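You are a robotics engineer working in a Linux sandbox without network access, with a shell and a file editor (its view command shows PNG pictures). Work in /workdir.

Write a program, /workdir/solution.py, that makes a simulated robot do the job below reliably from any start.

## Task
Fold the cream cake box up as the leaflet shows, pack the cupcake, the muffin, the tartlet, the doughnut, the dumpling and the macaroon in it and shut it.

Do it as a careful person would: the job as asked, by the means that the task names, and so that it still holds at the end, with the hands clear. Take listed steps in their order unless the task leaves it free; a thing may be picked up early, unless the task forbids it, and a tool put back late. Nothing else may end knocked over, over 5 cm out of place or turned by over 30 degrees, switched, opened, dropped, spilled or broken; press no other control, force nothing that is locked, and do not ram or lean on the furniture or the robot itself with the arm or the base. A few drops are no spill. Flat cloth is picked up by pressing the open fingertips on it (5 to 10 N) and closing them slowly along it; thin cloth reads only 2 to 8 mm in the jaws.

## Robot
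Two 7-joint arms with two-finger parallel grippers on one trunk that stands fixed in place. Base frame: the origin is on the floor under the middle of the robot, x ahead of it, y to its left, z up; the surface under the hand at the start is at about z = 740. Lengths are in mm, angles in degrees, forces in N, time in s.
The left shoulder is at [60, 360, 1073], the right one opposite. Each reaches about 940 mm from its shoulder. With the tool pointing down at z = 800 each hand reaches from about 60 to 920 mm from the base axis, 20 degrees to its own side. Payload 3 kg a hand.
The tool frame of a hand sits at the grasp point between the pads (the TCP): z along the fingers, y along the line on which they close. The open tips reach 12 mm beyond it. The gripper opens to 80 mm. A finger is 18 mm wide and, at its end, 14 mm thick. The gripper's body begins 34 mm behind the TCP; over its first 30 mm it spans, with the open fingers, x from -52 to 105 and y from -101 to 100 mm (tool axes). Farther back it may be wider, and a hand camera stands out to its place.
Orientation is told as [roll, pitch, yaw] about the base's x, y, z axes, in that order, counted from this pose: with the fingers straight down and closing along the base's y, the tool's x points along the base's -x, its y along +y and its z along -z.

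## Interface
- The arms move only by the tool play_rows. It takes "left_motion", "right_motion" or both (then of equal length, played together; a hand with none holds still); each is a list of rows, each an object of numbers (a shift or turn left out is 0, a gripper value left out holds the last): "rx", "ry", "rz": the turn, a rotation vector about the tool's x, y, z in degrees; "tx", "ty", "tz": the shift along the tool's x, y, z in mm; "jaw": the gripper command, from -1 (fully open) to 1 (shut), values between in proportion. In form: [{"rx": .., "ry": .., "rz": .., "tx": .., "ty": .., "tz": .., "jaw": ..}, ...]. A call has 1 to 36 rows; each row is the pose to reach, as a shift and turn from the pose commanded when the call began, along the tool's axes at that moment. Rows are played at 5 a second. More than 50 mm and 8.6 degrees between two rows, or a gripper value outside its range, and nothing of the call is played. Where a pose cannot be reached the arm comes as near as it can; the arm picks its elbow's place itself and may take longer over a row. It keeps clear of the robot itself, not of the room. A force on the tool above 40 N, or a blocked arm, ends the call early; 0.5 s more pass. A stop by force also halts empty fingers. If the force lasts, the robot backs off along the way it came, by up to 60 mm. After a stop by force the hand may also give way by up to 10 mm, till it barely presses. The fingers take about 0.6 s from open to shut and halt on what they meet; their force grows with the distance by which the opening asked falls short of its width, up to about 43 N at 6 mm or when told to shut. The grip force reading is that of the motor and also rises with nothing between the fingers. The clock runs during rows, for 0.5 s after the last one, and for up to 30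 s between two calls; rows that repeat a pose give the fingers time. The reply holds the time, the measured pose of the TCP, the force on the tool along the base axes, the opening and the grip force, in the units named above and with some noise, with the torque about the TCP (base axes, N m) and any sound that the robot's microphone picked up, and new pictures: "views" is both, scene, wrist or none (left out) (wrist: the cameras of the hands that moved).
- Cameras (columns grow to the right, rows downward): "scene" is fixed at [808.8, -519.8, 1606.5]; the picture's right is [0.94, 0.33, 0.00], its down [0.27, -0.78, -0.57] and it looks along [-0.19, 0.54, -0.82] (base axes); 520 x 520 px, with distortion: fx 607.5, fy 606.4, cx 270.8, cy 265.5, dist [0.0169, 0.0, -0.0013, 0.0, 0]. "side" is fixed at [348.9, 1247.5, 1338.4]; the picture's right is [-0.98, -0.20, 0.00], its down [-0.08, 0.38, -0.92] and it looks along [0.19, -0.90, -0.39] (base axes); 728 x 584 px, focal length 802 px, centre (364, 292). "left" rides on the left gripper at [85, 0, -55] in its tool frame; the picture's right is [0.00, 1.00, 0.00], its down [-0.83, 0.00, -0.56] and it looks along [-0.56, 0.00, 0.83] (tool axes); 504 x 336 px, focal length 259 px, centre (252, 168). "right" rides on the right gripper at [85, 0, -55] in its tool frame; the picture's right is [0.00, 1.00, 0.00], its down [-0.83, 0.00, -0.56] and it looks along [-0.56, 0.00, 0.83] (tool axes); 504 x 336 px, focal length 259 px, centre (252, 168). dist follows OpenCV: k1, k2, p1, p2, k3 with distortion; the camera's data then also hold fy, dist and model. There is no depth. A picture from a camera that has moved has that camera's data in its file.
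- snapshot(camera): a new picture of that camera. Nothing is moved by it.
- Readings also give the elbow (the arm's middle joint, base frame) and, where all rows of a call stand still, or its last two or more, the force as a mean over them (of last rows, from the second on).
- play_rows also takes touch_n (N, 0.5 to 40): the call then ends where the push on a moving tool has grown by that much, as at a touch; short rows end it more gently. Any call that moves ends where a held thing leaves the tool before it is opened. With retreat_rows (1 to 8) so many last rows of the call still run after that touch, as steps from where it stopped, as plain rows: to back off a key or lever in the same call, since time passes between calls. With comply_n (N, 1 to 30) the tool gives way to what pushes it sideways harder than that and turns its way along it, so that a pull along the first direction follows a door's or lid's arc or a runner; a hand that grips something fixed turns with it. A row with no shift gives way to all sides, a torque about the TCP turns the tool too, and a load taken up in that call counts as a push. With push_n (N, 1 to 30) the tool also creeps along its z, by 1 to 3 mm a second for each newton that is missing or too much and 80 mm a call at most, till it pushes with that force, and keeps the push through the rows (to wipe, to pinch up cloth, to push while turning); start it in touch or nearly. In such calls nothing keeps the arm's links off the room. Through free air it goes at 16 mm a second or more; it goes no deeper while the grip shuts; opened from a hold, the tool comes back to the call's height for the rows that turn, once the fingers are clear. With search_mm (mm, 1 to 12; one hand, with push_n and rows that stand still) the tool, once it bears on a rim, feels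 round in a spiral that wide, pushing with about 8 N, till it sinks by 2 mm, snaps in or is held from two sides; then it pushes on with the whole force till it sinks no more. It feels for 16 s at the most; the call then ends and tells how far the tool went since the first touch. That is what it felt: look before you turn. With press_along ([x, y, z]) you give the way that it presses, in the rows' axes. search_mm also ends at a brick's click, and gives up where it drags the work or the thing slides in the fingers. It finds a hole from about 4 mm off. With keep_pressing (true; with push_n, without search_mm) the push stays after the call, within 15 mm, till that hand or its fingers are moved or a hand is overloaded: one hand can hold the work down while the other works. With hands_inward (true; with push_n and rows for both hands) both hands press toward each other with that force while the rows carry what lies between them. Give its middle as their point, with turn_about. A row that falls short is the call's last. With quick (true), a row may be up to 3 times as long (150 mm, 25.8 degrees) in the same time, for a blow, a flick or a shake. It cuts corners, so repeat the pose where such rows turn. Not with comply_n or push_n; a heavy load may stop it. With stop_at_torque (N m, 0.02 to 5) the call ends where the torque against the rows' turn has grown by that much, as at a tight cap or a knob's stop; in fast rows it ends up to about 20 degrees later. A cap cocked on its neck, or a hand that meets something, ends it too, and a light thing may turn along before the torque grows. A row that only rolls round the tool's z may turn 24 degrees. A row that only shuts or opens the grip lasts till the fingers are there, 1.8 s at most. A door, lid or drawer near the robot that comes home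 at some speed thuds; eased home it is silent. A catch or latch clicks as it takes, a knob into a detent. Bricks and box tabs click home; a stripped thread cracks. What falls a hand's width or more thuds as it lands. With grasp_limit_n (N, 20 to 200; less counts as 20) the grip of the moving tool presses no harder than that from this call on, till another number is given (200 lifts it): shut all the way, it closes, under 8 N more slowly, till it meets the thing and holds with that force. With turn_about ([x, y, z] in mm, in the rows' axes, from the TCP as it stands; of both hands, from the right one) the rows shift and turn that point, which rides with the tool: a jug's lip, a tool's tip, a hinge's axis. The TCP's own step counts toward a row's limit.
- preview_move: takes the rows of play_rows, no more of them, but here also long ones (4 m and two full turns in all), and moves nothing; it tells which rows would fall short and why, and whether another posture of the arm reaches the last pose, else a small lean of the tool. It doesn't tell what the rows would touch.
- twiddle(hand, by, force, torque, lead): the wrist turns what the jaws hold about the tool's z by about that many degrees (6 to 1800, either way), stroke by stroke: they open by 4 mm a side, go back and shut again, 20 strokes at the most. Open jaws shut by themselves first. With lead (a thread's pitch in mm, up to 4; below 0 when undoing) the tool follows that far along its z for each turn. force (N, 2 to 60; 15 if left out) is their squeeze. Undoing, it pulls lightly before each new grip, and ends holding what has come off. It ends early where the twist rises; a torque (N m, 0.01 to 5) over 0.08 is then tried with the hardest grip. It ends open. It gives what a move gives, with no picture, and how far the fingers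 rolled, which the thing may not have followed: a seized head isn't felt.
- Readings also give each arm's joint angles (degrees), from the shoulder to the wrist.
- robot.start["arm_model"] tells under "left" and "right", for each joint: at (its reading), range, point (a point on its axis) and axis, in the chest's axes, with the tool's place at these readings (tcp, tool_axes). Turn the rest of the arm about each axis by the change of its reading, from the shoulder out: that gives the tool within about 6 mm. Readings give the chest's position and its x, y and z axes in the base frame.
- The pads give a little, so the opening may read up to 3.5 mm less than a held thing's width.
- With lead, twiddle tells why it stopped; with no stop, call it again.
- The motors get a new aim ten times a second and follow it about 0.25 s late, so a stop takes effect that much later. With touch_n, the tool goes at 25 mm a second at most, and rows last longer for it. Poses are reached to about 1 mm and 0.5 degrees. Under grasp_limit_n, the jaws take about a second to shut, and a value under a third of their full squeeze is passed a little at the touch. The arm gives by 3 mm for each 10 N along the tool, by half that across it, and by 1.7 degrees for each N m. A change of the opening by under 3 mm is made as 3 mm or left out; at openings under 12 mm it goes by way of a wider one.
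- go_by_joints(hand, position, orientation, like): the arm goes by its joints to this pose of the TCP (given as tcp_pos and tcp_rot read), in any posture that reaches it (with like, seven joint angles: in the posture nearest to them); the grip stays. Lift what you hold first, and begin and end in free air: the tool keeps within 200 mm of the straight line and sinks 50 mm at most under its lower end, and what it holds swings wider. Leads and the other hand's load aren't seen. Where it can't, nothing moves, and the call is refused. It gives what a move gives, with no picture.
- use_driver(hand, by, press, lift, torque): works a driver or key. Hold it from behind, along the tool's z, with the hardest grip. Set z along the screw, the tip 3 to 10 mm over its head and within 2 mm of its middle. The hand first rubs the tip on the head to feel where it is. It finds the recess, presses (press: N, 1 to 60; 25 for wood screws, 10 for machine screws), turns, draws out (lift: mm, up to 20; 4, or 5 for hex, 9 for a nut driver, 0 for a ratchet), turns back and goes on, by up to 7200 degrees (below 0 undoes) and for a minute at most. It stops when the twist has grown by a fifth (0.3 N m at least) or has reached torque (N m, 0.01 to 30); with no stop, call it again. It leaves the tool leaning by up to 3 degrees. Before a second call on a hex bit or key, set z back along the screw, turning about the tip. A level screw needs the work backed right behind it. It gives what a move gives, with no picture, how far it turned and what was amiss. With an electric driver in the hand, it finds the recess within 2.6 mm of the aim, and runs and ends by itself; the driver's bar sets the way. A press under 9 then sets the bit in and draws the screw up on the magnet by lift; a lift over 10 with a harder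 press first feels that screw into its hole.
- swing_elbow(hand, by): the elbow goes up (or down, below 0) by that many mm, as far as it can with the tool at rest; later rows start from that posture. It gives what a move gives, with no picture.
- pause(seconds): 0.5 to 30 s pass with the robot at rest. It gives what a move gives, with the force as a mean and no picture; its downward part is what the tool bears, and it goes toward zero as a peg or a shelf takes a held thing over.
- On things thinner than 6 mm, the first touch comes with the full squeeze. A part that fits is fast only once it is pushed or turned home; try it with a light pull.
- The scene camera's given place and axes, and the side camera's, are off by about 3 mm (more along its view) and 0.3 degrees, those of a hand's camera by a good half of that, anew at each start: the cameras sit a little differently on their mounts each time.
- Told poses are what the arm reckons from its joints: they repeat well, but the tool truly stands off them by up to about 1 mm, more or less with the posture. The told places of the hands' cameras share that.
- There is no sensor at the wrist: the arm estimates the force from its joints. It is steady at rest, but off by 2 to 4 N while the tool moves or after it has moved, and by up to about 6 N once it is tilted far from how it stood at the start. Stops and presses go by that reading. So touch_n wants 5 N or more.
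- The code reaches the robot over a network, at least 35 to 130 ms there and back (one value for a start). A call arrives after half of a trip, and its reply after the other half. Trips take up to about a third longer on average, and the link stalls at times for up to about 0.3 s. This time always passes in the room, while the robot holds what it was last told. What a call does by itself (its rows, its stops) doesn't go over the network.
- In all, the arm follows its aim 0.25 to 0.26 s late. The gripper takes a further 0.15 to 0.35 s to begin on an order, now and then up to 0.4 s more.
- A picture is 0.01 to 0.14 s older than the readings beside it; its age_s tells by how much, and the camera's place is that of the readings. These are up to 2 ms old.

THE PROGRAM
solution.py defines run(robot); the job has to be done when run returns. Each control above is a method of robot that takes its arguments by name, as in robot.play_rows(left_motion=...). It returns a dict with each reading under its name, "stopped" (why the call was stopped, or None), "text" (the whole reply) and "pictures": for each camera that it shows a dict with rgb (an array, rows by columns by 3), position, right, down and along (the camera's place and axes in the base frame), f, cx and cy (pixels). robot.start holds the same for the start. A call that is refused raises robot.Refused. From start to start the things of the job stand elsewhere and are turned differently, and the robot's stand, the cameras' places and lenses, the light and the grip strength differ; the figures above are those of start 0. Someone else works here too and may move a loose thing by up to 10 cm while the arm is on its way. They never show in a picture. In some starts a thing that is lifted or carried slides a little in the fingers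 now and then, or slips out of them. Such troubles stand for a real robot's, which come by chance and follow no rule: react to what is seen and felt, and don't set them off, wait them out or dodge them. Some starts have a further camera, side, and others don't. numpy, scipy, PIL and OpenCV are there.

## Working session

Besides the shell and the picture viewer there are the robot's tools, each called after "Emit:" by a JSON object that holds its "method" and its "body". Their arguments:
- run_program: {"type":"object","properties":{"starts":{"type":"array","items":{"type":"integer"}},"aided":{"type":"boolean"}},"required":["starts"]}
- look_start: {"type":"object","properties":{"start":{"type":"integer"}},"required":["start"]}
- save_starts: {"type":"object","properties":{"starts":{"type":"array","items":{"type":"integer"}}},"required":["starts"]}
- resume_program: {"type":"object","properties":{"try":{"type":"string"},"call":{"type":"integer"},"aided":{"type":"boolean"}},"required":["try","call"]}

Start 0 reads:
time_s: 0.0
left_tcp_pos: [515.6, 157.6, 1051.9]
left_tcp_rot: [0.0, 0.0, 0.0]
left_wrist_force: [0.0, 0.0, 0.0]
left_torque: [0.0, 0.0, 0.0]
left_grip_width: 80.0
left_grip_force: 0.1
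left_joint angles: [18.7, -7.1, 5.1, 129.8, 0.7, 57.3, 23.4]
left_elbow: [97.9, 339.0, 1397.1]
right_tcp_pos: [516.7, -332.1, 1035.3]
right_tcp_rot: [0.0, 0.1, 0.0]
right_wrist_force: [0.0, 0.0, 0.0]
right_torque: [0.0, 0.0, 0.0]
right_grip_width: 80.0
right_grip_force: 0.0
right_joint angles: [-0.4, -12.9, 3.8, 138.6, 1.0, 54.4, 2.7]
right_elbow: [69.9, -355.0, 1399.0]
chest position: [0.1, 0.0, 1072.9]
chest axes: [[1.0, 0.0003, 0.0], [-0.0003, 1.0, 0.0], [0.0, 0.0, 1.0]]
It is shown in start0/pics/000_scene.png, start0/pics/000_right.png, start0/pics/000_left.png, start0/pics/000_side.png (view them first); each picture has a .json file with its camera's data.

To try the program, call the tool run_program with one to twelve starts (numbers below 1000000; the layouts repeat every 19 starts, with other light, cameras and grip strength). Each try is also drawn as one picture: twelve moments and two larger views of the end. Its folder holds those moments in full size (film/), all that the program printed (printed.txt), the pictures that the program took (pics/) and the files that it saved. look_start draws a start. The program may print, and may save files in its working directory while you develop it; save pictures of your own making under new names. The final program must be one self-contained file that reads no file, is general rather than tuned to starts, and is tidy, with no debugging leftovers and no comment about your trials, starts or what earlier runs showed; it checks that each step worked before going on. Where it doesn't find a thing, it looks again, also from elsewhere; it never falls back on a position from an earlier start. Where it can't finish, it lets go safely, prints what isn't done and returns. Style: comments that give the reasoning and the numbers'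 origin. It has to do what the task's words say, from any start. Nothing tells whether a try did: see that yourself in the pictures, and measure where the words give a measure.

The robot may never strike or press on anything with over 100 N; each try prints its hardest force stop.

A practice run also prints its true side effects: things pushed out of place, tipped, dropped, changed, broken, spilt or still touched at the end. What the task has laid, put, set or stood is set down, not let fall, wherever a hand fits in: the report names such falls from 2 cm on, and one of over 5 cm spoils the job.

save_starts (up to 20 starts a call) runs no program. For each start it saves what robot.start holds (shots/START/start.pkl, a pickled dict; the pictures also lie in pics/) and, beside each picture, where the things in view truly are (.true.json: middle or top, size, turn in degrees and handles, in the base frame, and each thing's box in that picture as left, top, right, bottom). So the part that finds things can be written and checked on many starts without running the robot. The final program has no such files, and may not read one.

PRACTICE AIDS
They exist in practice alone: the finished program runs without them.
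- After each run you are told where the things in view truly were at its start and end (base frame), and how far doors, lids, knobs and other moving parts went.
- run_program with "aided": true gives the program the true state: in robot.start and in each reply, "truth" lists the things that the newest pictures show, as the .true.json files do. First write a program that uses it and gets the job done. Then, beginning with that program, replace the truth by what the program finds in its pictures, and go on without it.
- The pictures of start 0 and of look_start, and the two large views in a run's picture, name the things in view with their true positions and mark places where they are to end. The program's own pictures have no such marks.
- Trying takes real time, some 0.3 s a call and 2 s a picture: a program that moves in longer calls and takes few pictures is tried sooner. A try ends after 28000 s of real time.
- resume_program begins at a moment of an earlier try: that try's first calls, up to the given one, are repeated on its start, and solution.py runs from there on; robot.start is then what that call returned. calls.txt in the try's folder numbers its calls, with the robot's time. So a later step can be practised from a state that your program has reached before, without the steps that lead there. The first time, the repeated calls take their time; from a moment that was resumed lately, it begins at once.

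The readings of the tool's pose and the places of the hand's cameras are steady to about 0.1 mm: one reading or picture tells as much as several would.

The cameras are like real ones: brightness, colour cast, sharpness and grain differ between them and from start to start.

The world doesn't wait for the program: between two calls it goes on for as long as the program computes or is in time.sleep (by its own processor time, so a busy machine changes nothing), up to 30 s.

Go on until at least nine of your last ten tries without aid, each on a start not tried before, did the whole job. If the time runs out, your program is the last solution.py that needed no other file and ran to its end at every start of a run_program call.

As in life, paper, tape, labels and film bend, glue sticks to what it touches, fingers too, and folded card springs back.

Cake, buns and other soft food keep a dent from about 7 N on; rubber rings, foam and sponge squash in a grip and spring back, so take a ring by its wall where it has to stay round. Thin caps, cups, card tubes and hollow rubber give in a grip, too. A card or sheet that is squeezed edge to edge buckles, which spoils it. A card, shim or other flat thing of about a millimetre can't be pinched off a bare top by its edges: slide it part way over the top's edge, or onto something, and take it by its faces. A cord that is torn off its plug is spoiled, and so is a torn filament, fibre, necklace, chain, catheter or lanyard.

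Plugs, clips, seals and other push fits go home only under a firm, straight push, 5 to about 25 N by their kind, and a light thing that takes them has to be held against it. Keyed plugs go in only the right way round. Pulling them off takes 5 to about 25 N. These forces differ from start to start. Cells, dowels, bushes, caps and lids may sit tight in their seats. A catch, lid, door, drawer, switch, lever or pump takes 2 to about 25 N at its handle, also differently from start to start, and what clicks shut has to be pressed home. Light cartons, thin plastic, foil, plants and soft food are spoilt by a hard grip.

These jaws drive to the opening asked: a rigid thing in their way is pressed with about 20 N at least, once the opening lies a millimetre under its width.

```bash
cd /workdir; ls -laR . | head -60; cat start0/pics/*.json; nproc; free -g; python3 -V; pip list 2>/dev/null | head -50
```

```text
.:
total 16
drwxr-xr-x  4 agent agent 4096 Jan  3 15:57 .
drwxr-xr-x 22 root  root  4096 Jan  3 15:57 ..
drwxr-xr-x  2 agent agent 4096 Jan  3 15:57 pics
drwxr-xr-x  3 agent agent 4096 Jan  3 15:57 start0

./pics:
total 8
drwxr-xr-x 2 agent agent 4096 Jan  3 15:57 .
drwxr-xr-x 4 agent agent 4096 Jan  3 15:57 ..

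./start0:
total 12
drwxr-xr-x 3 agent agent 4096 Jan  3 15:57 .
drwxr-xr-x 4 agent agent 4096 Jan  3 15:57 ..
drwxr-xr-x 2 agent agent 4096 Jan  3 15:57 pics

./start0/pics:
total 1468
drwxr-xr-x 2 agent agent   4096 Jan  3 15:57 .
drwxr-xr-x 3 agent agent   4096 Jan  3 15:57 ..
-rw-r--r-- 1 agent agent    189 Jan  1  1970 000_left.json
-rw-r--r-- 1 agent agent 241703 Jan  1  1970 000_left.png
-rw-r--r-- 1 agent agent    194 Jan  1  1970 000_right.json
-rw-r--r-- 1 agent agent 267935 Jan  1  1970 000_right.png
-rw-r--r-- 1 agent agent    267 Jan  1  1970 000_scene.json
-rw-r--r-- 1 agent agent 433951 Jan  1  1970 000_scene.png
-rw-r--r-- 1 agent agent    197 Jan  1  1970 000_side.json
-rw-r--r-- 1 agent agent 527080 Jan  1  1970 000_side.png
{"position": [430.9, 157.9, 1107.5], "right": [-0.001, 1.0, 0.0005], "down": [0.8272, 0.0006, 0.562], "along": [0.562, 0.001, -0.8272], "f": 258.9, "cx": 252.0, "cy": 168.0, "age_s": 0.055}{"position": [432.2, -331.1, 1090.3], "right": [-0.0011, 1.0, 0.0002], "down": [0.8281, 0.0008, 0.5606], "along": [0.5606, 0.0007, -0.8281], "f": 258.9, "cx": 252.0, "cy": 168.0, "age_s": 0.031}{"position": [808.8, -519.8, 1606.5], "right": [0.9446, 0.3282, 0.0], "down": [0.2703, -0.7781, -0.5669], "along": [-0.186, 0.5355, -0.8238], "f": 607.5, "cx": 270.8, "cy": 265.5, "fy": 606.4, "dist": [0.0169, 0.0, -0.0013, 0.0, 0], "model": "radial", "age_s": 0.072}{"position": [348.9, 1247.5, 1338.4], "right": [-0.9788, -0.2049, 0.0], "down": [-0.0792, 0.3781, -0.9224], "along": [0.189, -0.9028, -0.3863], "f": 802.3, "cx": 364.0, "cy": 292.0, "age_s": 0.066}2
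               total        used        free      shared  buff/cache   available
Mem:               3           0           3           0           0           3
Swap:              0           0           0
Python 3.13.15
```

View /workdir/start0/pics/000_scene.png

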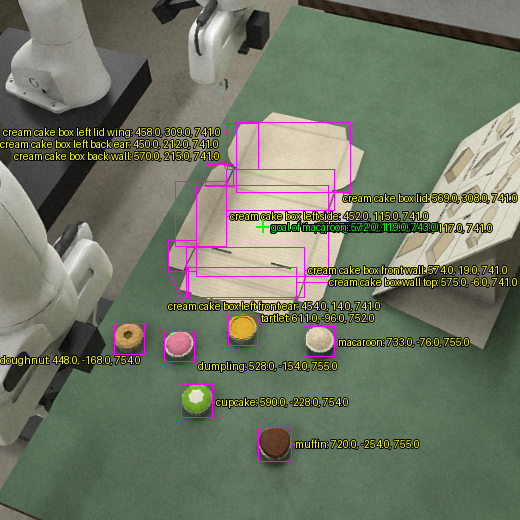

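View /workdir/start0/pics/000_right.png

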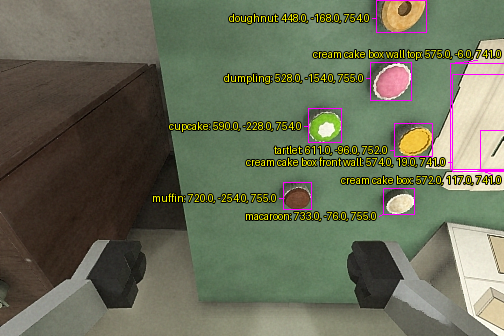

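View /workdir/start0/pics/000_left.png

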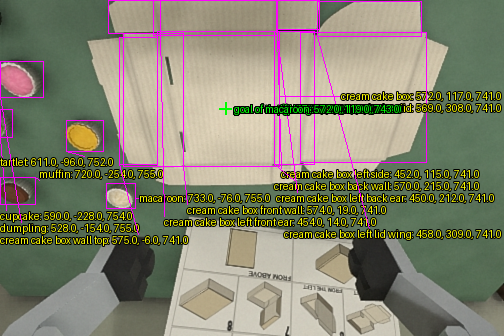

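View /workdir/start0/pics/000_side.png

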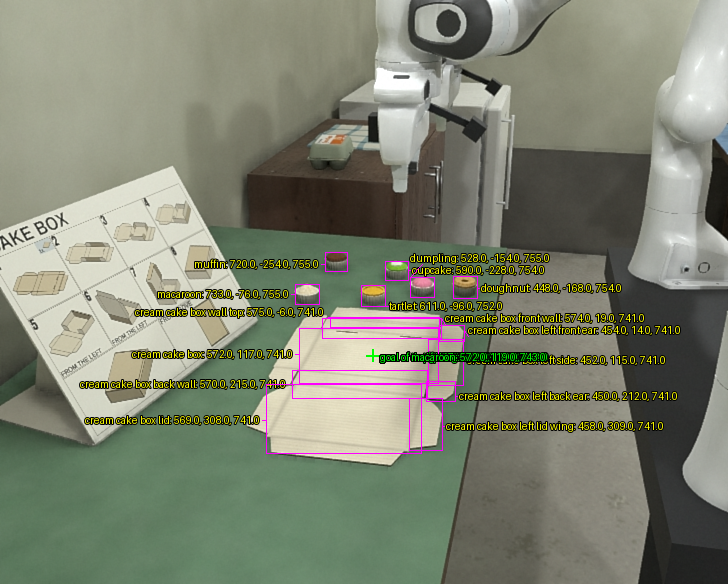

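Emit:
{"method": "save_starts", "body": {"starts": [0,1,2,3,4,5,6,7,8,9,10,11,12,13,14,15,16,17,18]}}

```text
shots/0: start.pkl, pics/000_scene.true.json, pics/000_right.true.json, pics/000_left.true.json, pics/000_side.true.json
shots/1: start.pkl, pics/000_scene.true.json, pics/000_right.true.json, pics/000_left.true.json, pics/000_side.true.json
shots/2: start.pkl, pics/000_scene.true.json, pics/000_right.true.json, pics/000_left.true.json, pics/000_side.true.json
shots/3: start.pkl, pics/000_scene.true.json, pics/000_right.true.json, pics/000_left.true.json, pics/000_side.true.json
shots/4: start.pkl, pics/000_scene.true.json, pics/000_right.true.json, pics/000_left.true.json, pics/000_side.true.json
shots/5: start.pkl, pics/000_scene.true.json, pics/000_right.true.json, pics/000_left.true.json, pics/000_side.true.json
shots/6: start.pkl, pics/000_scene.true.json, pics/000_right.true.json, pics/000_left.true.json, pics/000_side.true.json
shots/7: start.pkl, pics/000_scene.true.json, pics/000_right.true.json, pics/000_left.true.json, pics/000_side.true.json
shots/8: start.pkl, pics/000_scene.true.json, pics/000_right.true.json, pics/000_left.true.json, pics/000_side.true.json
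shots/9: start.pkl, pics/000_scene.true.json, pics/000_right.true.json, pics/000_left.true.json, pics/000_side.true.json
shots/10: start.pkl, pics/000_scene.true.json, pics/000_right.true.json, pics/000_left.true.json, pics/000_side.true.json
shots/11: start.pkl, pics/000_scene.true.json, pics/000_right.true.json, pics/000_left.true.json, pics/000_side.true.json
shots/12: start.pkl, pics/000_scene.true.json, pics/000_right.true.json, pics/000_left.true.json, pics/000_side.true.json
shots/13: start.pkl, pics/000_scene.true.json, pics/000_right.true.json, pics/000_left.true.json, pics/000_side.true.json
shots/14: start.pkl, pics/000_scene.true.json, pics/000_right.true.json, pics/000_left.true.json, pics/000_side.true.json
shots/15: start.pkl, pics/000_scene.true.json, pics/000_right.true.json, pics/000_left.true.json, pics/000_side.true.json
shots/16: start.pkl, pics/000_scene.true.json, pics/000_right.true.json, pics/000_left.true.json, pics/000_side.true.json
shots/17: start.pkl, pics/000_scene.true.json, pics/000_right.true.json, pics/000_left.true.json, pics/000_side.true.json
shots/18: start.pkl, pics/000_scene.true.json, pics/000_right.true.json, pics/000_left.true.json, pics/000_side.true.json
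```

```bash
cd /workdir; ls -la shots/0 shots/0/pics; cat shots/0/pics/000_scene.true.json; echo; cat shots/0/pics/000_left.true.json; python3 -c "
import pickle
d=pickle.load(open('shots/0/start.pkl','rb'))
for k,v in d.items():
    if k=='pictures':
        for c,p in v.items(): print(c,{a:(b.shape if hasattr(b,'shape') and len(b.shape)>1 else b) for a,b in p.items()})
    else: print(k,':',v)
"; python3 -c "import scipy,cv2,numpy,PIL;print(scipy.__version__,cv2.__version__,numpy.__version__,PIL.__version__)"; python3 -c "import matplotlib" ; python3 -c "import mujoco"
```

```text
shots/0:
total 3048
drwxr-xr-x  3 agent agent    4096 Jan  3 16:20 .
drwxr-xr-x 21 agent agent    4096 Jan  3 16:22 ..
drwxr-xr-x  2 agent agent    4096 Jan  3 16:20 pics
-rw-r--r--  1 agent agent 3107810 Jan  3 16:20 start.pkl

shots/0/pics:
total 1464
drwxr-xr-x 2 agent agent   4096 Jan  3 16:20 .
drwxr-xr-x 3 agent agent   4096 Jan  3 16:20 ..
-rw-r--r-- 1 agent agent    189 Jan  1  1970 000_left.json
-rw-r--r-- 1 agent agent 228585 Jan  1  1970 000_left.png
-rw-r--r-- 1 agent agent   3072 Jan  1  1970 000_left.true.json
-rw-r--r-- 1 agent agent    194 Jan  1  1970 000_right.json
-rw-r--r-- 1 agent agent 266840 Jan  1  1970 000_right.png
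-rw-r--r-- 1 agent agent   2950 Jan  1  1970 000_right.true.json
-rw-r--r-- 1 agent agent    267 Jan  1  1970 000_scene.json
-rw-r--r-- 1 agent agent 433957 Jan  1  1970 000_scene.png
-rw-r--r-- 1 agent agent   3130 Jan  1  1970 000_scene.true.json
-rw-r--r-- 1 agent agent    197 Jan  1  1970 000_side.json
-rw-r--r-- 1 agent agent 521914 Jan  1  1970 000_side.png
-rw-r--r-- 1 agent agent   3130 Jan  1  1970 000_side.true.json
{"time_s": 0.0, "things": [{"name": "cream cake box", "centre": [572.0, 117.0, 741.0], "size": [198.0, 153.0, 3.0], "yaw": 1.0, "tilt": 0, "foot_top_z": [740.0, 743.0], "box": [196, 185, 328, 276]}, {"name": "cupcake", "centre": [590.0, -228.0, 754.0], "size": [46.0, 46.0, 29.0], "yaw": -3.0, "tilt": 0, "foot_top_z": [740.0, 769.0], "box": [181, 384, 212, 417]}, {"name": "cream cake box inside", "top": [572.0, 119.0, 743.0], "size": [171.0, 116.0], "yaw": 1.0}, {"name": "muffin", "centre": [720.0, -254.0, 755.0], "size": [46.0, 46.0, 30.0], "yaw": -153.0, "tilt": 0, "foot_top_z": [740.0, 770.0], "box": [258, 427, 291, 461]}, {"name": "tartlet", "centre": [611.0, -96.0, 752.0], "size": [46.0, 46.0, 24.0], "yaw": 5.0, "tilt": 0, "foot_top_z": [740.0, 763.0], "box": [228, 315, 257, 345]}, {"name": "doughnut", "centre": [448.0, -168.0, 754.0], "size": [46.0, 46.0, 29.0], "yaw": 89.0, "tilt": 0, "foot_top_z": [740.0, 769.0], "box": [114, 323, 144, 354]}, {"name": "dumpling", "centre": [528.0, -154.0, 755.0], "size": [46.0, 46.0, 31.0], "yaw": -11.0, "tilt": 0, "foot_top_z": [740.0, 771.0], "box": [164, 331, 194, 361]}, {"name": "macaroon", "centre": [733.0, -76.0, 755.0], "size": [46.0, 46.0, 31.0], "yaw": 81.0, "tilt": 0, "foot_top_z": [740.0, 771.0], "box": [305, 326, 334, 356]}, {"name": "cream cake box left side", "centre": [452.0, 115.0, 741.0], "moves":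 "turns", "axis": [-0.02, 1.0, 0.0], "pivot": [473.0, 115.0, 741.0], "now": 0.0, "shut_open": [90.0, 0.0], "box": [175, 181, 226, 246]}, {"name": "cream cake box back wall", "centre": [570.0, 215.0, 741.0], "moves": "turns", "axis": [1.0, 0.02, 0.0], "pivot": [571.0, 194.0, 741.0], "now": -0.0, "shut_open": [90.0, 0.0], "box": [226, 169, 334, 210]}, {"name": "cream cake box left back ear", "centre": [450.0, 212.0, 741.0], "handles": [[458.0, 231.0, 741.0]], "moves": "turns", "axis": [1.0, 0.02, 0.0], "pivot": [450.0, 188.0, 741.0], "now": 0.0, "shut_open": [90.0, 0.0], "box": [205, 164, 233, 186]}, {"name": "cream cake box front wall", "centre": [574.0, 19.0, 741.0], "moves": "turns", "axis": [-1.0, -0.02, 0.0], "pivot": [574.0, 40.0, 741.0], "now": -0.0, "shut_open": [90.0, 0.0], "box": [186, 247, 304, 297]}, {"name": "cream cake box left front ear", "centre": [454.0, 14.0, 741.0], "handles": [[463.0, -6.0, 741.0]], "moves": "turns", "axis": [-1.0, -0.02, 0.0], "pivot": [452.0, 41.0, 741.0], "now": -0.0, "shut_open": [90.0, 0.0], "box": [168, 240, 196, 271]}, {"name": "cream cake box lid", "centre": [569.0, 308.0, 741.0], "moves": "turns", "axis": [1.0, 0.02, 0.0], "pivot": [570.0, 237.0, 741.0], "now": 0.0, "shut_open": [90.0, 0.0], "box": [236, 122, 350, 192]}, {"name": "cream cake box left lid wing", "centre": [458.0, 309.0, 741.0], "handles": [[447.0, 318.0, 741.0]], "moves": "turns", "axis": [-0.02, 1.0, 0.0], "pivot": [474.0, 307.0, 741.0], "now": 0.0, "shut_open": [90.0, 0.0], "box": [227, 123, 258, 169]}, {"name": "cream cake box wall top", "centre": [575.0, -6.0, 741.0], "moves": "turns", "axis": [-1.0, -0.02, 0.0], "pivot": [575.0, -3.0, 741.0], "now": -0.0, "shut_open": [90.0, 0.0], "box": [188, 267, 296, 299]}]}
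{"time_s": 0.0, "things": [{"name": "cream cake box", "centre": [572.0, 117.0, 741.0], "size": [198.0, 153.0, 3.0], "yaw": 1.0, "tilt": 0, "foot_top_z": [740.0, 743.0], "box": [157, 31, 279, 166]}, {"name": "cupcake", "centre": [590.0, -228.0, 754.0], "size": [46.0, 46.0, 29.0], "yaw": -3.0, "tilt": 0, "foot_top_z": [740.0, 769.0], "box": [0, 109, 12, 137]}, {"name": "cream cake box inside", "top": [572.0, 119.0, 743.0], "size": [171.0, 116.0], "yaw": 1.0}, {"name": "muffin", "centre": [720.0, -254.0, 755.0], "size": [46.0, 46.0, 30.0], "yaw": -153.0, "tilt": 0, "foot_top_z": [740.0, 770.0], "box": [0, 177, 35, 204]}, {"name": "tartlet", "centre": [611.0, -96.0, 752.0], "size": [46.0, 46.0, 24.0], "yaw": 5.0, "tilt": 0, "foot_top_z": [740.0, 763.0], "box": [66, 120, 103, 151]}, {"name": "doughnut", "centre": [448.0, -168.0, 754.0], "size": [46.0, 46.0, 29.0], "yaw": 89.0, "tilt": 0, "foot_top_z": [740.0, 769.0]}, {"name": "dumpling", "centre": [528.0, -154.0, 755.0], "size": [46.0, 46.0, 31.0], "yaw": -11.0, "tilt": 0, "foot_top_z": [740.0, 771.0], "box": [0, 61, 43, 97]}, {"name": "macaroon", "centre": [733.0, -76.0, 755.0], "size": [46.0, 46.0, 31.0], "yaw": 81.0, "tilt": 0, "foot_top_z": [740.0, 771.0], "box": [106, 183, 135, 208]}, {"name": "cream cake box left side", "centre": [452.0, 115.0, 741.0], "moves": "turns", "axis": [-0.02, 1.0, 0.0], "pivot": [473.0, 115.0, 741.0], "now": 0.0, "shut_open": [90.0, 0.0], "box": [153, 0, 277, 35]}, {"name": "cream cake box back wall", "centre": [570.0, 215.0, 741.0], "moves": "turns", "axis": [1.0, 0.02, 0.0], "pivot": [571.0, 194.0, 741.0], "now": -0.0, "shut_open": [90.0, 0.0], "box": [274, 31, 314, 164]}, {"name": "cream cake box left back ear", "centre": [450.0, 212.0, 741.0], "handles": [[458.0, 231.0, 741.0]], "moves":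 "turns", "axis": [1.0, 0.02, 0.0], "pivot": [450.0, 188.0, 741.0], "now": 0.0, "shut_open": [90.0, 0.0], "box": [276, 0, 319, 29]}, {"name": "cream cake box front wall", "centre": [574.0, 19.0, 741.0], "moves": "turns", "axis": [-1.0, -0.02, 0.0], "pivot": [574.0, 40.0, 741.0], "now": -0.0, "shut_open": [90.0, 0.0], "box": [123, 33, 183, 166]}, {"name": "cream cake box left front ear", "centre": [454.0, 14.0, 741.0], "handles": [[463.0, -6.0, 741.0]], "moves": "turns", "axis": [-1.0, -0.02, 0.0], "pivot": [452.0, 41.0, 741.0], "now": -0.0, "shut_open": [90.0, 0.0], "box": [108, 0, 160, 33]}, {"name": "cream cake box lid", "centre": [569.0, 308.0, 741.0], "moves": "turns", "axis": [1.0, 0.02, 0.0], "pivot": [570.0, 237.0, 741.0], "now": 0.0, "shut_open": [90.0, 0.0], "box": [300, 32, 426, 162]}, {"name": "cream cake box left lid wing", "centre": [458.0, 309.0, 741.0], "handles": [[447.0, 318.0, 741.0]], "moves": "turns", "axis": [-0.02, 1.0, 0.0], "pivot": [474.0, 307.0, 741.0], "now": 0.0, "shut_open": [90.0, 0.0], "box": [317, 1, 421, 36]}, {"name": "cream cake box wall top", "centre": [575.0, -6.0, 741.0], "moves": "turns", "axis": [-1.0, -0.02, 0.0], "pivot": [575.0, -3.0, 741.0], "now": -0.0, "shut_open": [90.0, 0.0], "box": [119, 37, 157, 164]}]}stopped : None
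text : time_s: 0.0
left_tcp_pos: [515.6, 157.6, 1051.9]
left_tcp_rot: [0.0, 0.0, 0.0]
left_wrist_force: [0.0, 0.0, 0.0]
left_torque: [0.0, 0.0, 0.0]
left_grip_width: 80.0
left_grip_force: 0.1
left_joint angles: [18.7, -7.1, 5.1, 129.8, 0.7, 57.3, 23.4]
left_elbow: [97.9, 339.0, 1397.1]
right_tcp_pos: [516.7, -332.1, 1035.3]
right_tcp_rot: [0.0, 0.1, 0.0]
right_wrist_force: [0.0, 0.0, 0.0]
right_torque: [0.0, 0.0, 0.0]
right_grip_width: 80.0
right_grip_force: 0.0
right_joint angles: [-0.4, -12.9, 3.8, 138.6, 1.0, 54.4, 2.7]
right_elbow: [69.9, -355.0, 1399.0]
chest position: [0.1, 0.0, 1072.9]
chest axes: [[1.0, 0.0003, 0.0], [-0.0003, 1.0, 0.0], [0.0, 0.0, 1.0]]
time_s : 0.0
left_tcp_pos : [515.6, 157.6, 1051.9]
left_tcp_rot : [0.0, 0.0, 0.0]
left_wrist_force : [0.0, 0.0, 0.0]
left_torque : [0.0, 0.0, 0.0]
left_grip_width : 80.0
left_grip_force : 0.1
left_joint angles : [18.7, -7.1, 5.1, 129.8, 0.7, 57.3, 23.4]
left_elbow : [97.9, 339.0, 1397.1]
right_tcp_pos : [516.7, -332.1, 1035.3]
right_tcp_rot : [0.0, 0.1, 0.0]
right_wrist_force : [0.0, 0.0, 0.0]
right_torque : [0.0, 0.0, 0.0]
right_grip_width : 80.0
right_grip_force : 0.0
right_joint angles : [-0.4, -12.9, 3.8, 138.6, 1.0, 54.4, 2.7]
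right_elbow : [69.9, -355.0, 1399.0]
chest position : [0.1, 0.0, 1072.9]
chest axes : [[1.0, 0.0003, 0.0], [-0.0003, 1.0, 0.0], [0.0, 0.0, 1.0]]
scene {'position': array([ 808.8, -519.8, 1606.5]), 'right': array([0.9446, 0.3282, 0.    ]), 'down': array([ 0.2703, -0.7781, -0.5669]), 'along': array([-0.186 ,  0.5355, -0.8238]), 'f': 607.5, 'cx': 270.8, 'cy': 265.5, 'fy': 606.4, 'dist': array([ 0.0169,  0.    , -0.0013,  0.    ,  0.    ]), 'model': 'radial', 'age_s': 0.072, 'rgb': (520, 520, 3)}
right {'position': array([ 432.2, -331.1, 1090.3]), 'right': array([-1.1e-03,  1.0e+00,  2.0e-04]), 'down': array([8.281e-01, 8.000e-04, 5.606e-01]), 'along': array([ 5.606e-01,  7.000e-04, -8.281e-01]), 'f': 258.9, 'cx': 252.0, 'cy': 168.0, 'age_s': 0.031, 'rgb': (336, 504, 3)}
left {'position': array([ 430.9,  157.9, 1107.5]), 'right': array([-1.e-03,  1.e+00,  5.e-04]), 'down': array([8.272e-01, 6.000e-04, 5.620e-01]), 'along': array([ 0.562 ,  0.001 , -0.8272]), 'f': 258.9, 'cx': 252.0, 'cy': 168.0, 'age_s': 0.055, 'rgb': (336, 504, 3)}
side {'position': array([ 348.9, 1247.5, 1338.4]), 'right': array([-0.9788, -0.2049,  0.    ]), 'down': array([-0.0792,  0.3781, -0.9224]), 'along': array([ 0.189 , -0.9028, -0.3863]), 'f': 802.3, 'cx': 364.0, 'cy': 292.0, 'age_s': 0.066, 'rgb': (584, 728, 3)}
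arm_model : {'left': {'at': [18.74, -7.13, 5.1, 129.77, 0.75, 57.33, 23.4], 'range': [[-164.0, 164.0], [-99.0, 99.0], [-164.0, 164.0], [6.0, 174.0], [-164.0, 164.0], [-33.0, 179.0], [-209.0, 119.0]], 'point': [[60.0, 360.0, 0.0], [60.0, 360.0, 0.0], [22.8, 372.6, 313.6], [97.7, 339.5, 323.8], [434.8, 192.4, 186.0], [434.8, 192.4, 186.0], [515.6, 157.5, 79.0]], 'axis': [[0.0, 0.0, -1.0], [0.3213, 0.947, 0.0], [0.1176, -0.0399, -0.9923], [0.4036, 0.9149, 0.011], [-0.7727, 0.3343, 0.5396], [0.3971, 0.9178, 0.0001], [-0.0002, 0.0, 1.0]], 'slides': [False, False, False, False, False, False, False], 'tcp': [515.6, 157.5, -21.0], 'tool_axes': [[-1.0, -0.0001, -0.0002], [0.0, 1.0, 0.0], [0.0002, 0.0, -1.0]]}, 'right': {'at': [-0.41, -12.94, 3.79, 138.61, 1.01, 54.39, 2.69], 'range': [[-164.0, 164.0], [-99.0, 99.0], [-164.0, 164.0], [6.0, 174.0], [-164.0, 164.0], [-33.0, 179.0], [-209.0, 119.0]], 'point': [[60.0, -360.0, 0.0], [60.0, -360.0, 0.0], [-10.8, -359.5, 308.0], [69.5, -354.6, 326.4], [429.0, -336.3, 169.4], [429.0, -336.3, 169.4], [516.8, -332.2, 62.3]], 'axis': [[0.0, 0.0, 1.0], [0.0071, 1.0, 0.0], [-0.2239, 0.0016, 0.9746], [-0.0574, 0.9982, -0.0148], [0.8113, 0.038, -0.5834], [-0.0472, 0.9989, -0.0005], [-0.0014, -0.0005, -1.0]], 'slides': [False, False, False, False, False, False, False], 'tcp': [516.7, -332.2, -37.7], 'tool_axes': [[-1.0, -0.0002, 0.0014], [-0.0002, 1.0, -0.0005], [-0.0014, -0.0005, -1.0]]}}
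1.16.1 4.12.0 2.3.5 12.3.0Traceback (most recent call last):
  File "<string>", line 1, in <module>
    import matplotlib
ModuleNotFoundError: No module named 'matplotlib'
```

```bash
cd /workdir; mkdir -p dev; cat > dev/mont.py <<'E'
import pickle, json, numpy as np, cv2
from PIL import Image
ims=[]
for s in range(19):
    d=pickle.load(open(f'shots/{s}/start.pkl','rb'))
    t=json.load(open(f'shots/{s}/pics/000_scene.true.json'))['things']
    T={x['name']:x for x in t}
    b=T['cream cake box']
    print(s,list(d['pictures']),d['pictures']['scene']['rgb'].shape,d['pictures']['left']['rgb'].shape,round(d['pictures']['left']['f']),'cam',d['pictures']['scene']['position'],'box',b['centre'],b['size'],b['yaw'],'in',T['cream cake box inside']['size'], 'chest',d['chest position'])
    print('    ',[(n,x['centre'],x['size'][0],x['size'][2]) for n,x in T.items() if 'box' not in n])
    im=d['pictures']['scene']['rgb'].copy()
    im=cv2.resize(im,(400,400))
    cv2.putText(im,str(s),(5,25),0,0.9,(255,0,0),2)
    ims.append(im)
ims.append(ims[0]*0)
Image.fromarray(np.vstack([np.hstack(ims[i*5:i*5+5]) for i in range(4)])).save('dev/mont.png')
E
python3 dev/mont.py
```

```text
0 ['scene', 'right', 'left', 'side'] (520, 520, 3) (336, 504, 3) 259 cam [ 808.8 -519.8 1606.5] box [572.0, 117.0, 741.0] [198.0, 153.0, 3.0] 1.0 in [171.0, 116.0] chest [0.1, 0.0, 1072.9]
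     [('cupcake', [590.0, -228.0, 754.0], 46.0, 29.0), ('muffin', [720.0, -254.0, 755.0], 46.0, 30.0), ('tartlet', [611.0, -96.0, 752.0], 46.0, 24.0), ('doughnut', [448.0, -168.0, 754.0], 46.0, 29.0), ('dumpling', [528.0, -154.0, 755.0], 46.0, 31.0), ('macaroon', [733.0, -76.0, 755.0], 46.0, 31.0)]
1 ['scene', 'right', 'left', 'side'] (520, 520, 3) (336, 504, 3) 259 cam [ 984.4  475.9 1527.6] box [552.0, 118.0, 741.0] [198.0, 153.0, 3.0] -9.0 in [171.0, 116.0] chest [-0.1, 0.1, 1072.9]
     [('cupcake', [383.0, -326.0, 754.0], 46.0, 29.0), ('muffin', [615.0, -231.0, 755.0], 46.0, 30.0), ('tartlet', [656.0, -146.0, 752.0], 46.0, 24.0), ('doughnut', [534.0, -325.0, 754.0], 46.0, 29.0), ('dumpling', [522.0, -151.0, 755.0], 46.0, 31.0), ('macaroon', [455.0, -370.0, 755.0], 46.0, 31.0)]
2 ['scene', 'right', 'left', 'side'] (520, 520, 3) (336, 504, 3) 259 cam [ 919.2  394.6 1537.9] box [508.0, 101.0, 741.0] [198.0, 153.0, 3.0] 3.0 in [171.0, 116.0] chest [0.2, 0.0, 1073.0]
     [('cupcake', [413.0, -88.0, 754.0], 46.0, 29.0), ('muffin', [713.0, -21.0, 755.0], 46.0, 30.0), ('tartlet', [433.0, -195.0, 752.0], 46.0, 24.0), ('doughnut', [570.0, -135.0, 754.0], 46.0, 29.0), ('dumpling', [720.0, 69.0, 755.0], 46.0, 31.0), ('macaroon', [654.0, -188.0, 755.0], 46.0, 31.0)]
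3 ['scene', 'right', 'left', 'side'] (520, 520, 3) (336, 504, 3) 259 cam [ 708.9  874.5 1405.9] box [700.0, 170.0, 741.0] [198.0, 153.0, 3.0] -16.0 in [171.0, 116.0] chest [-0.1, 0.1, 1073.1]
     [('cupcake', [646.0, -133.0, 754.0], 46.0, 29.0), ('muffin', [528.0, -93.0, 755.0], 46.0, 30.0), ('tartlet', [565.0, -221.0, 752.0], 46.0, 24.0), ('doughnut', [800.0, -245.0, 754.0], 46.0, 29.0), ('dumpling', [624.0, -60.0, 755.0], 46.0, 31.0), ('macaroon', [769.0, -102.0, 755.0], 46.0, 31.0)]
4 ['scene', 'right', 'left', 'side'] (520, 520, 3) (336, 504, 3) 259 cam [ 508.2  827.5 1348.8] box [584.0, 150.0, 741.0] [198.0, 153.0, 3.0] 0.0 in [171.0, 116.0] chest [0.1, 0.1, 1073.0]
     [('cupcake', [466.0, -120.0, 754.0], 46.0, 29.0), ('muffin', [565.0, -83.0, 755.0], 46.0, 30.0), ('tartlet', [477.0, -211.0, 752.0], 46.0, 24.0), ('doughnut', [648.0, -83.0, 754.0], 46.0, 29.0), ('dumpling', [593.0, -291.0, 755.0], 46.0, 31.0), ('macaroon', [612.0, -189.0, 755.0], 46.0, 31.0)]
5 ['scene', 'right', 'left', 'side'] (520, 520, 3) (336, 504, 3) 259 cam [ 339.2  781.8 1497.7] box [465.0, 131.0, 741.0] [198.0, 153.0, 3.0] -8.0 in [171.0, 116.0] chest [-0.2, -0.0, 1072.9]
     [('cupcake', [354.0, -88.0, 754.0], 46.0, 29.0), ('muffin', [445.0, -232.0, 755.0], 46.0, 30.0), ('tartlet', [650.0, -258.0, 752.0], 46.0, 24.0), ('doughnut', [609.0, -63.0, 754.0], 46.0, 29.0), ('dumpling', [468.0, -137.0, 755.0], 46.0, 31.0), ('macaroon', [605.0, -163.0, 755.0], 46.0, 31.0), ('leaflet', [769.0, 194.0, 873.0], 420.0, 265.0)]
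6 ['scene', 'right', 'left', 'side'] (520, 520, 3) (336, 504, 3) 259 cam [ 207.6  857.9 1396.6] box [501.0, 270.0, 741.0] [198.0, 153.0, 3.0] -22.0 in [171.0, 116.0] chest [-0.0, -0.2, 1072.9]
     [('cupcake', [459.0, -41.0, 754.0], 46.0, 29.0), ('muffin', [471.0, -146.0, 755.0], 46.0, 30.0), ('tartlet', [559.0, 19.0, 752.0], 46.0, 24.0), ('doughnut', [638.0, -84.0, 754.0], 46.0, 29.0), ('dumpling', [680.0, 31.0, 755.0], 46.0, 31.0), ('macaroon', [550.0, -185.0, 755.0], 46.0, 31.0)]
7 ['scene', 'right', 'left', 'side'] (520, 520, 3) (336, 504, 3) 259 cam [ 102.2  833.3 1381.8] box [522.0, 244.0, 741.0] [198.0, 153.0, 3.0] 43.0 in [171.0, 116.0] chest [0.0, -0.1, 1072.9]
     [('cupcake', [667.0, -93.0, 754.0], 46.0, 29.0), ('muffin', [632.0, 31.0, 755.0], 46.0, 30.0), ('tartlet', [407.0, 65.0, 752.0], 46.0, 24.0), ('doughnut', [481.0, -40.0, 754.0], 46.0, 29.0), ('dumpling', [573.0, -199.0, 755.0], 46.0, 31.0), ('macaroon', [563.0, -18.0, 755.0], 46.0, 31.0)]
8 ['scene', 'right', 'left', 'side'] (520, 520, 3) (336, 504, 3) 259 cam [ 982.3  485.7 1559.9] box [662.0, 133.0, 741.0] [198.0, 153.0, 3.0] -3.0 in [171.0, 116.0] chest [0.1, -0.1, 1073.0]
     [('cupcake', [519.0, -62.0, 754.0], 46.0, 29.0), ('muffin', [491.0, -217.0, 755.0], 46.0, 30.0), ('tartlet', [425.0, -32.0, 752.0], 46.0, 24.0), ('doughnut', [654.0, -116.0, 754.0], 46.0, 29.0), ('dumpling', [582.0, -167.0, 755.0], 46.0, 31.0), ('macaroon', [710.0, -196.0, 755.0], 46.0, 31.0)]
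9 ['scene', 'right', 'left', 'side'] (520, 520, 3) (336, 504, 3) 259 cam [ 312.2  975.  1343.6] box [585.0, 302.0, 741.0] [198.0, 153.0, 3.0] 24.0 in [171.0, 116.0] chest [0.0, -0.1, 1073.0]
     [('cupcake', [536.0, -37.0, 754.0], 46.0, 29.0), ('muffin', [455.0, -47.0, 755.0], 46.0, 30.0), ('tartlet', [660.0, -173.0, 752.0], 46.0, 24.0), ('doughnut', [452.0, 59.0, 754.0], 46.0, 29.0), ('dumpling', [669.0, -23.0, 755.0], 46.0, 31.0), ('macaroon', [582.0, 64.0, 755.0], 46.0, 31.0)]
10 ['scene', 'right', 'left', 'side'] (520, 520, 3) (336, 504, 3) 259 cam [ 339.   704.  1403.7] box [636.0, 63.0, 741.0] [198.0, 153.0, 3.0] -12.0 in [171.0, 116.0] chest [-0.0, -0.0, 1073.0]
     [('cupcake', [492.0, -151.0, 754.0], 46.0, 29.0), ('muffin', [591.0, -186.0, 755.0], 46.0, 30.0), ('tartlet', [471.0, -275.0, 752.0], 46.0, 24.0), ('doughnut', [559.0, -358.0, 754.0], 46.0, 29.0), ('dumpling', [818.0, -194.0, 755.0], 46.0, 31.0), ('macaroon', [716.0, -247.0, 755.0], 46.0, 31.0)]
11 ['scene', 'right', 'left', 'side'] (520, 520, 3) (336, 504, 3) 259 cam [1043.3  584.8 1582. ] box [644.0, 217.0, 741.0] [198.0, 153.0, 3.0] -1.0 in [171.0, 116.0] chest [0.0, -0.1, 1072.8]
     [('cupcake', [617.0, -25.0, 754.0], 46.0, 29.0), ('muffin', [699.0, -112.0, 755.0], 46.0, 30.0), ('tartlet', [734.0, -22.0, 752.0], 46.0, 24.0), ('doughnut', [691.0, -238.0, 754.0], 46.0, 29.0), ('dumpling', [807.0, -196.0, 755.0], 46.0, 31.0), ('macaroon', [787.0, -117.0, 755.0], 46.0, 31.0)]
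12 ['scene', 'right', 'left', 'side'] (520, 520, 3) (336, 504, 3) 259 cam [ -52.6 1031.2 1576.3] box [446.0, 203.0, 741.0] [198.0, 153.0, 3.0] 10.0 in [171.0, 116.0] chest [0.1, 0.2, 1073.1]
     [('cupcake', [546.0, -21.0, 754.0], 46.0, 29.0), ('muffin', [700.0, -76.0, 755.0], 46.0, 30.0), ('tartlet', [432.0, -41.0, 752.0], 46.0, 24.0), ('doughnut', [639.0, 24.0, 754.0], 46.0, 29.0), ('dumpling', [374.0, -175.0, 755.0], 46.0, 31.0), ('macaroon', [512.0, -107.0, 755.0], 46.0, 31.0), ('leaflet', [757.0, 306.0, 873.0], 420.0, 265.0)]
13 ['scene', 'right', 'left', 'side'] (520, 520, 3) (336, 504, 3) 259 cam [ 946.3 -491.6 1926.7] box [542.0, 266.0, 741.0] [198.0, 153.0, 3.0] 20.0 in [171.0, 116.0] chest [-0.0, -0.1, 1073.2]
     [('cupcake', [765.0, 52.0, 754.0], 46.0, 29.0), ('muffin', [559.0, -162.0, 755.0], 46.0, 30.0), ('tartlet', [483.0, 46.0, 752.0], 46.0, 24.0), ('doughnut', [751.0, -133.0, 754.0], 46.0, 29.0), ('dumpling', [629.0, -7.0, 755.0], 46.0, 31.0), ('macaroon', [670.0, -116.0, 755.0], 46.0, 31.0)]
14 ['scene', 'right', 'left', 'side'] (520, 520, 3) (336, 504, 3) 259 cam [ -11.9  643.2 1384.4] box [567.0, 172.0, 741.0] [198.0, 153.0, 3.0] 3.0 in [171.0, 116.0] chest [-0.0, 0.0, 1073.2]
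     [('cupcake', [723.0, -106.0, 754.0], 46.0, 29.0), ('muffin', [495.0, -280.0, 755.0], 46.0, 30.0), ('tartlet', [444.0, -150.0, 752.0], 46.0, 24.0), ('doughnut', [585.0, -93.0, 754.0], 46.0, 29.0), ('dumpling', [447.0, -23.0, 755.0], 46.0, 31.0), ('macaroon', [602.0, -317.0, 755.0], 46.0, 31.0)]
15 ['scene', 'right', 'left', 'side'] (520, 520, 3) (336, 504, 3) 259 cam [  36.7 -612.  1356.1] box [577.0, 132.0, 741.0] [198.0, 153.0, 3.0] -4.0 in [171.0, 116.0] chest [-0.0, -0.0, 1073.1]
     [('cupcake', [392.0, -119.0, 754.0], 46.0, 29.0), ('muffin', [470.0, -335.0, 755.0], 46.0, 30.0), ('tartlet', [564.0, -170.0, 752.0], 46.0, 24.0), ('doughnut', [685.0, -154.0, 754.0], 46.0, 29.0), ('dumpling', [441.0, -253.0, 755.0], 46.0, 31.0), ('macaroon', [471.0, -87.0, 755.0], 46.0, 31.0), ('leaflet', [855.0, 111.0, 873.0], 420.0, 265.0)]
16 ['scene', 'right', 'left', 'side'] (520, 520, 3) (336, 504, 3) 259 cam [ 492.2  764.7 1541.7] box [598.0, 219.0, 741.0] [198.0, 153.0, 3.0] -15.0 in [171.0, 116.0] chest [0.0, 0.2, 1073.1]
     [('cupcake', [643.0, -127.0, 754.0], 46.0, 29.0), ('muffin', [463.0, -98.0, 755.0], 46.0, 30.0), ('tartlet', [564.0, -64.0, 752.0], 46.0, 24.0), ('doughnut', [584.0, -289.0, 754.0], 46.0, 29.0), ('dumpling', [439.0, -3.0, 755.0], 46.0, 31.0), ('macaroon', [531.0, -195.0, 755.0], 46.0, 31.0)]
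17 ['scene', 'right', 'left', 'side'] (520, 520, 3) (336, 504, 3) 259 cam [ 174.3  705.2 1492.3] box [511.0, 198.0, 741.0] [198.0, 153.0, 3.0] -24.0 in [171.0, 116.0] chest [-0.0, 0.1, 1073.1]
     [('cupcake', [442.0, -11.0, 754.0], 46.0, 29.0), ('muffin', [583.0, -163.0, 755.0], 46.0, 30.0), ('tartlet', [620.0, -23.0, 752.0], 46.0, 24.0), ('doughnut', [417.0, -118.0, 754.0], 46.0, 29.0), ('dumpling', [597.0, -240.0, 755.0], 46.0, 31.0), ('macaroon', [729.0, -95.0, 755.0], 46.0, 31.0), ('leaflet', [894.0, 133.0, 873.0], 420.0, 265.0)]
18 ['scene', 'right', 'left', 'side'] (520, 520, 3) (336, 504, 3) 259 cam [ 590.4  897.  1321.1] box [466.0, 209.0, 741.0] [198.0, 153.0, 3.0] -11.0 in [171.0, 116.0] chest [-0.0, -0.1, 1072.9]
     [('cupcake', [643.0, 1.0, 754.0], 46.0, 29.0), ('muffin', [426.0, -54.0, 755.0], 46.0, 30.0), ('tartlet', [548.0, -19.0, 752.0], 46.0, 24.0), ('doughnut', [443.0, -215.0, 754.0], 46.0, 29.0), ('dumpling', [632.0, -198.0, 755.0], 46.0, 31.0), ('macaroon', [546.0, -210.0, 755.0], 46.0, 31.0)]
```

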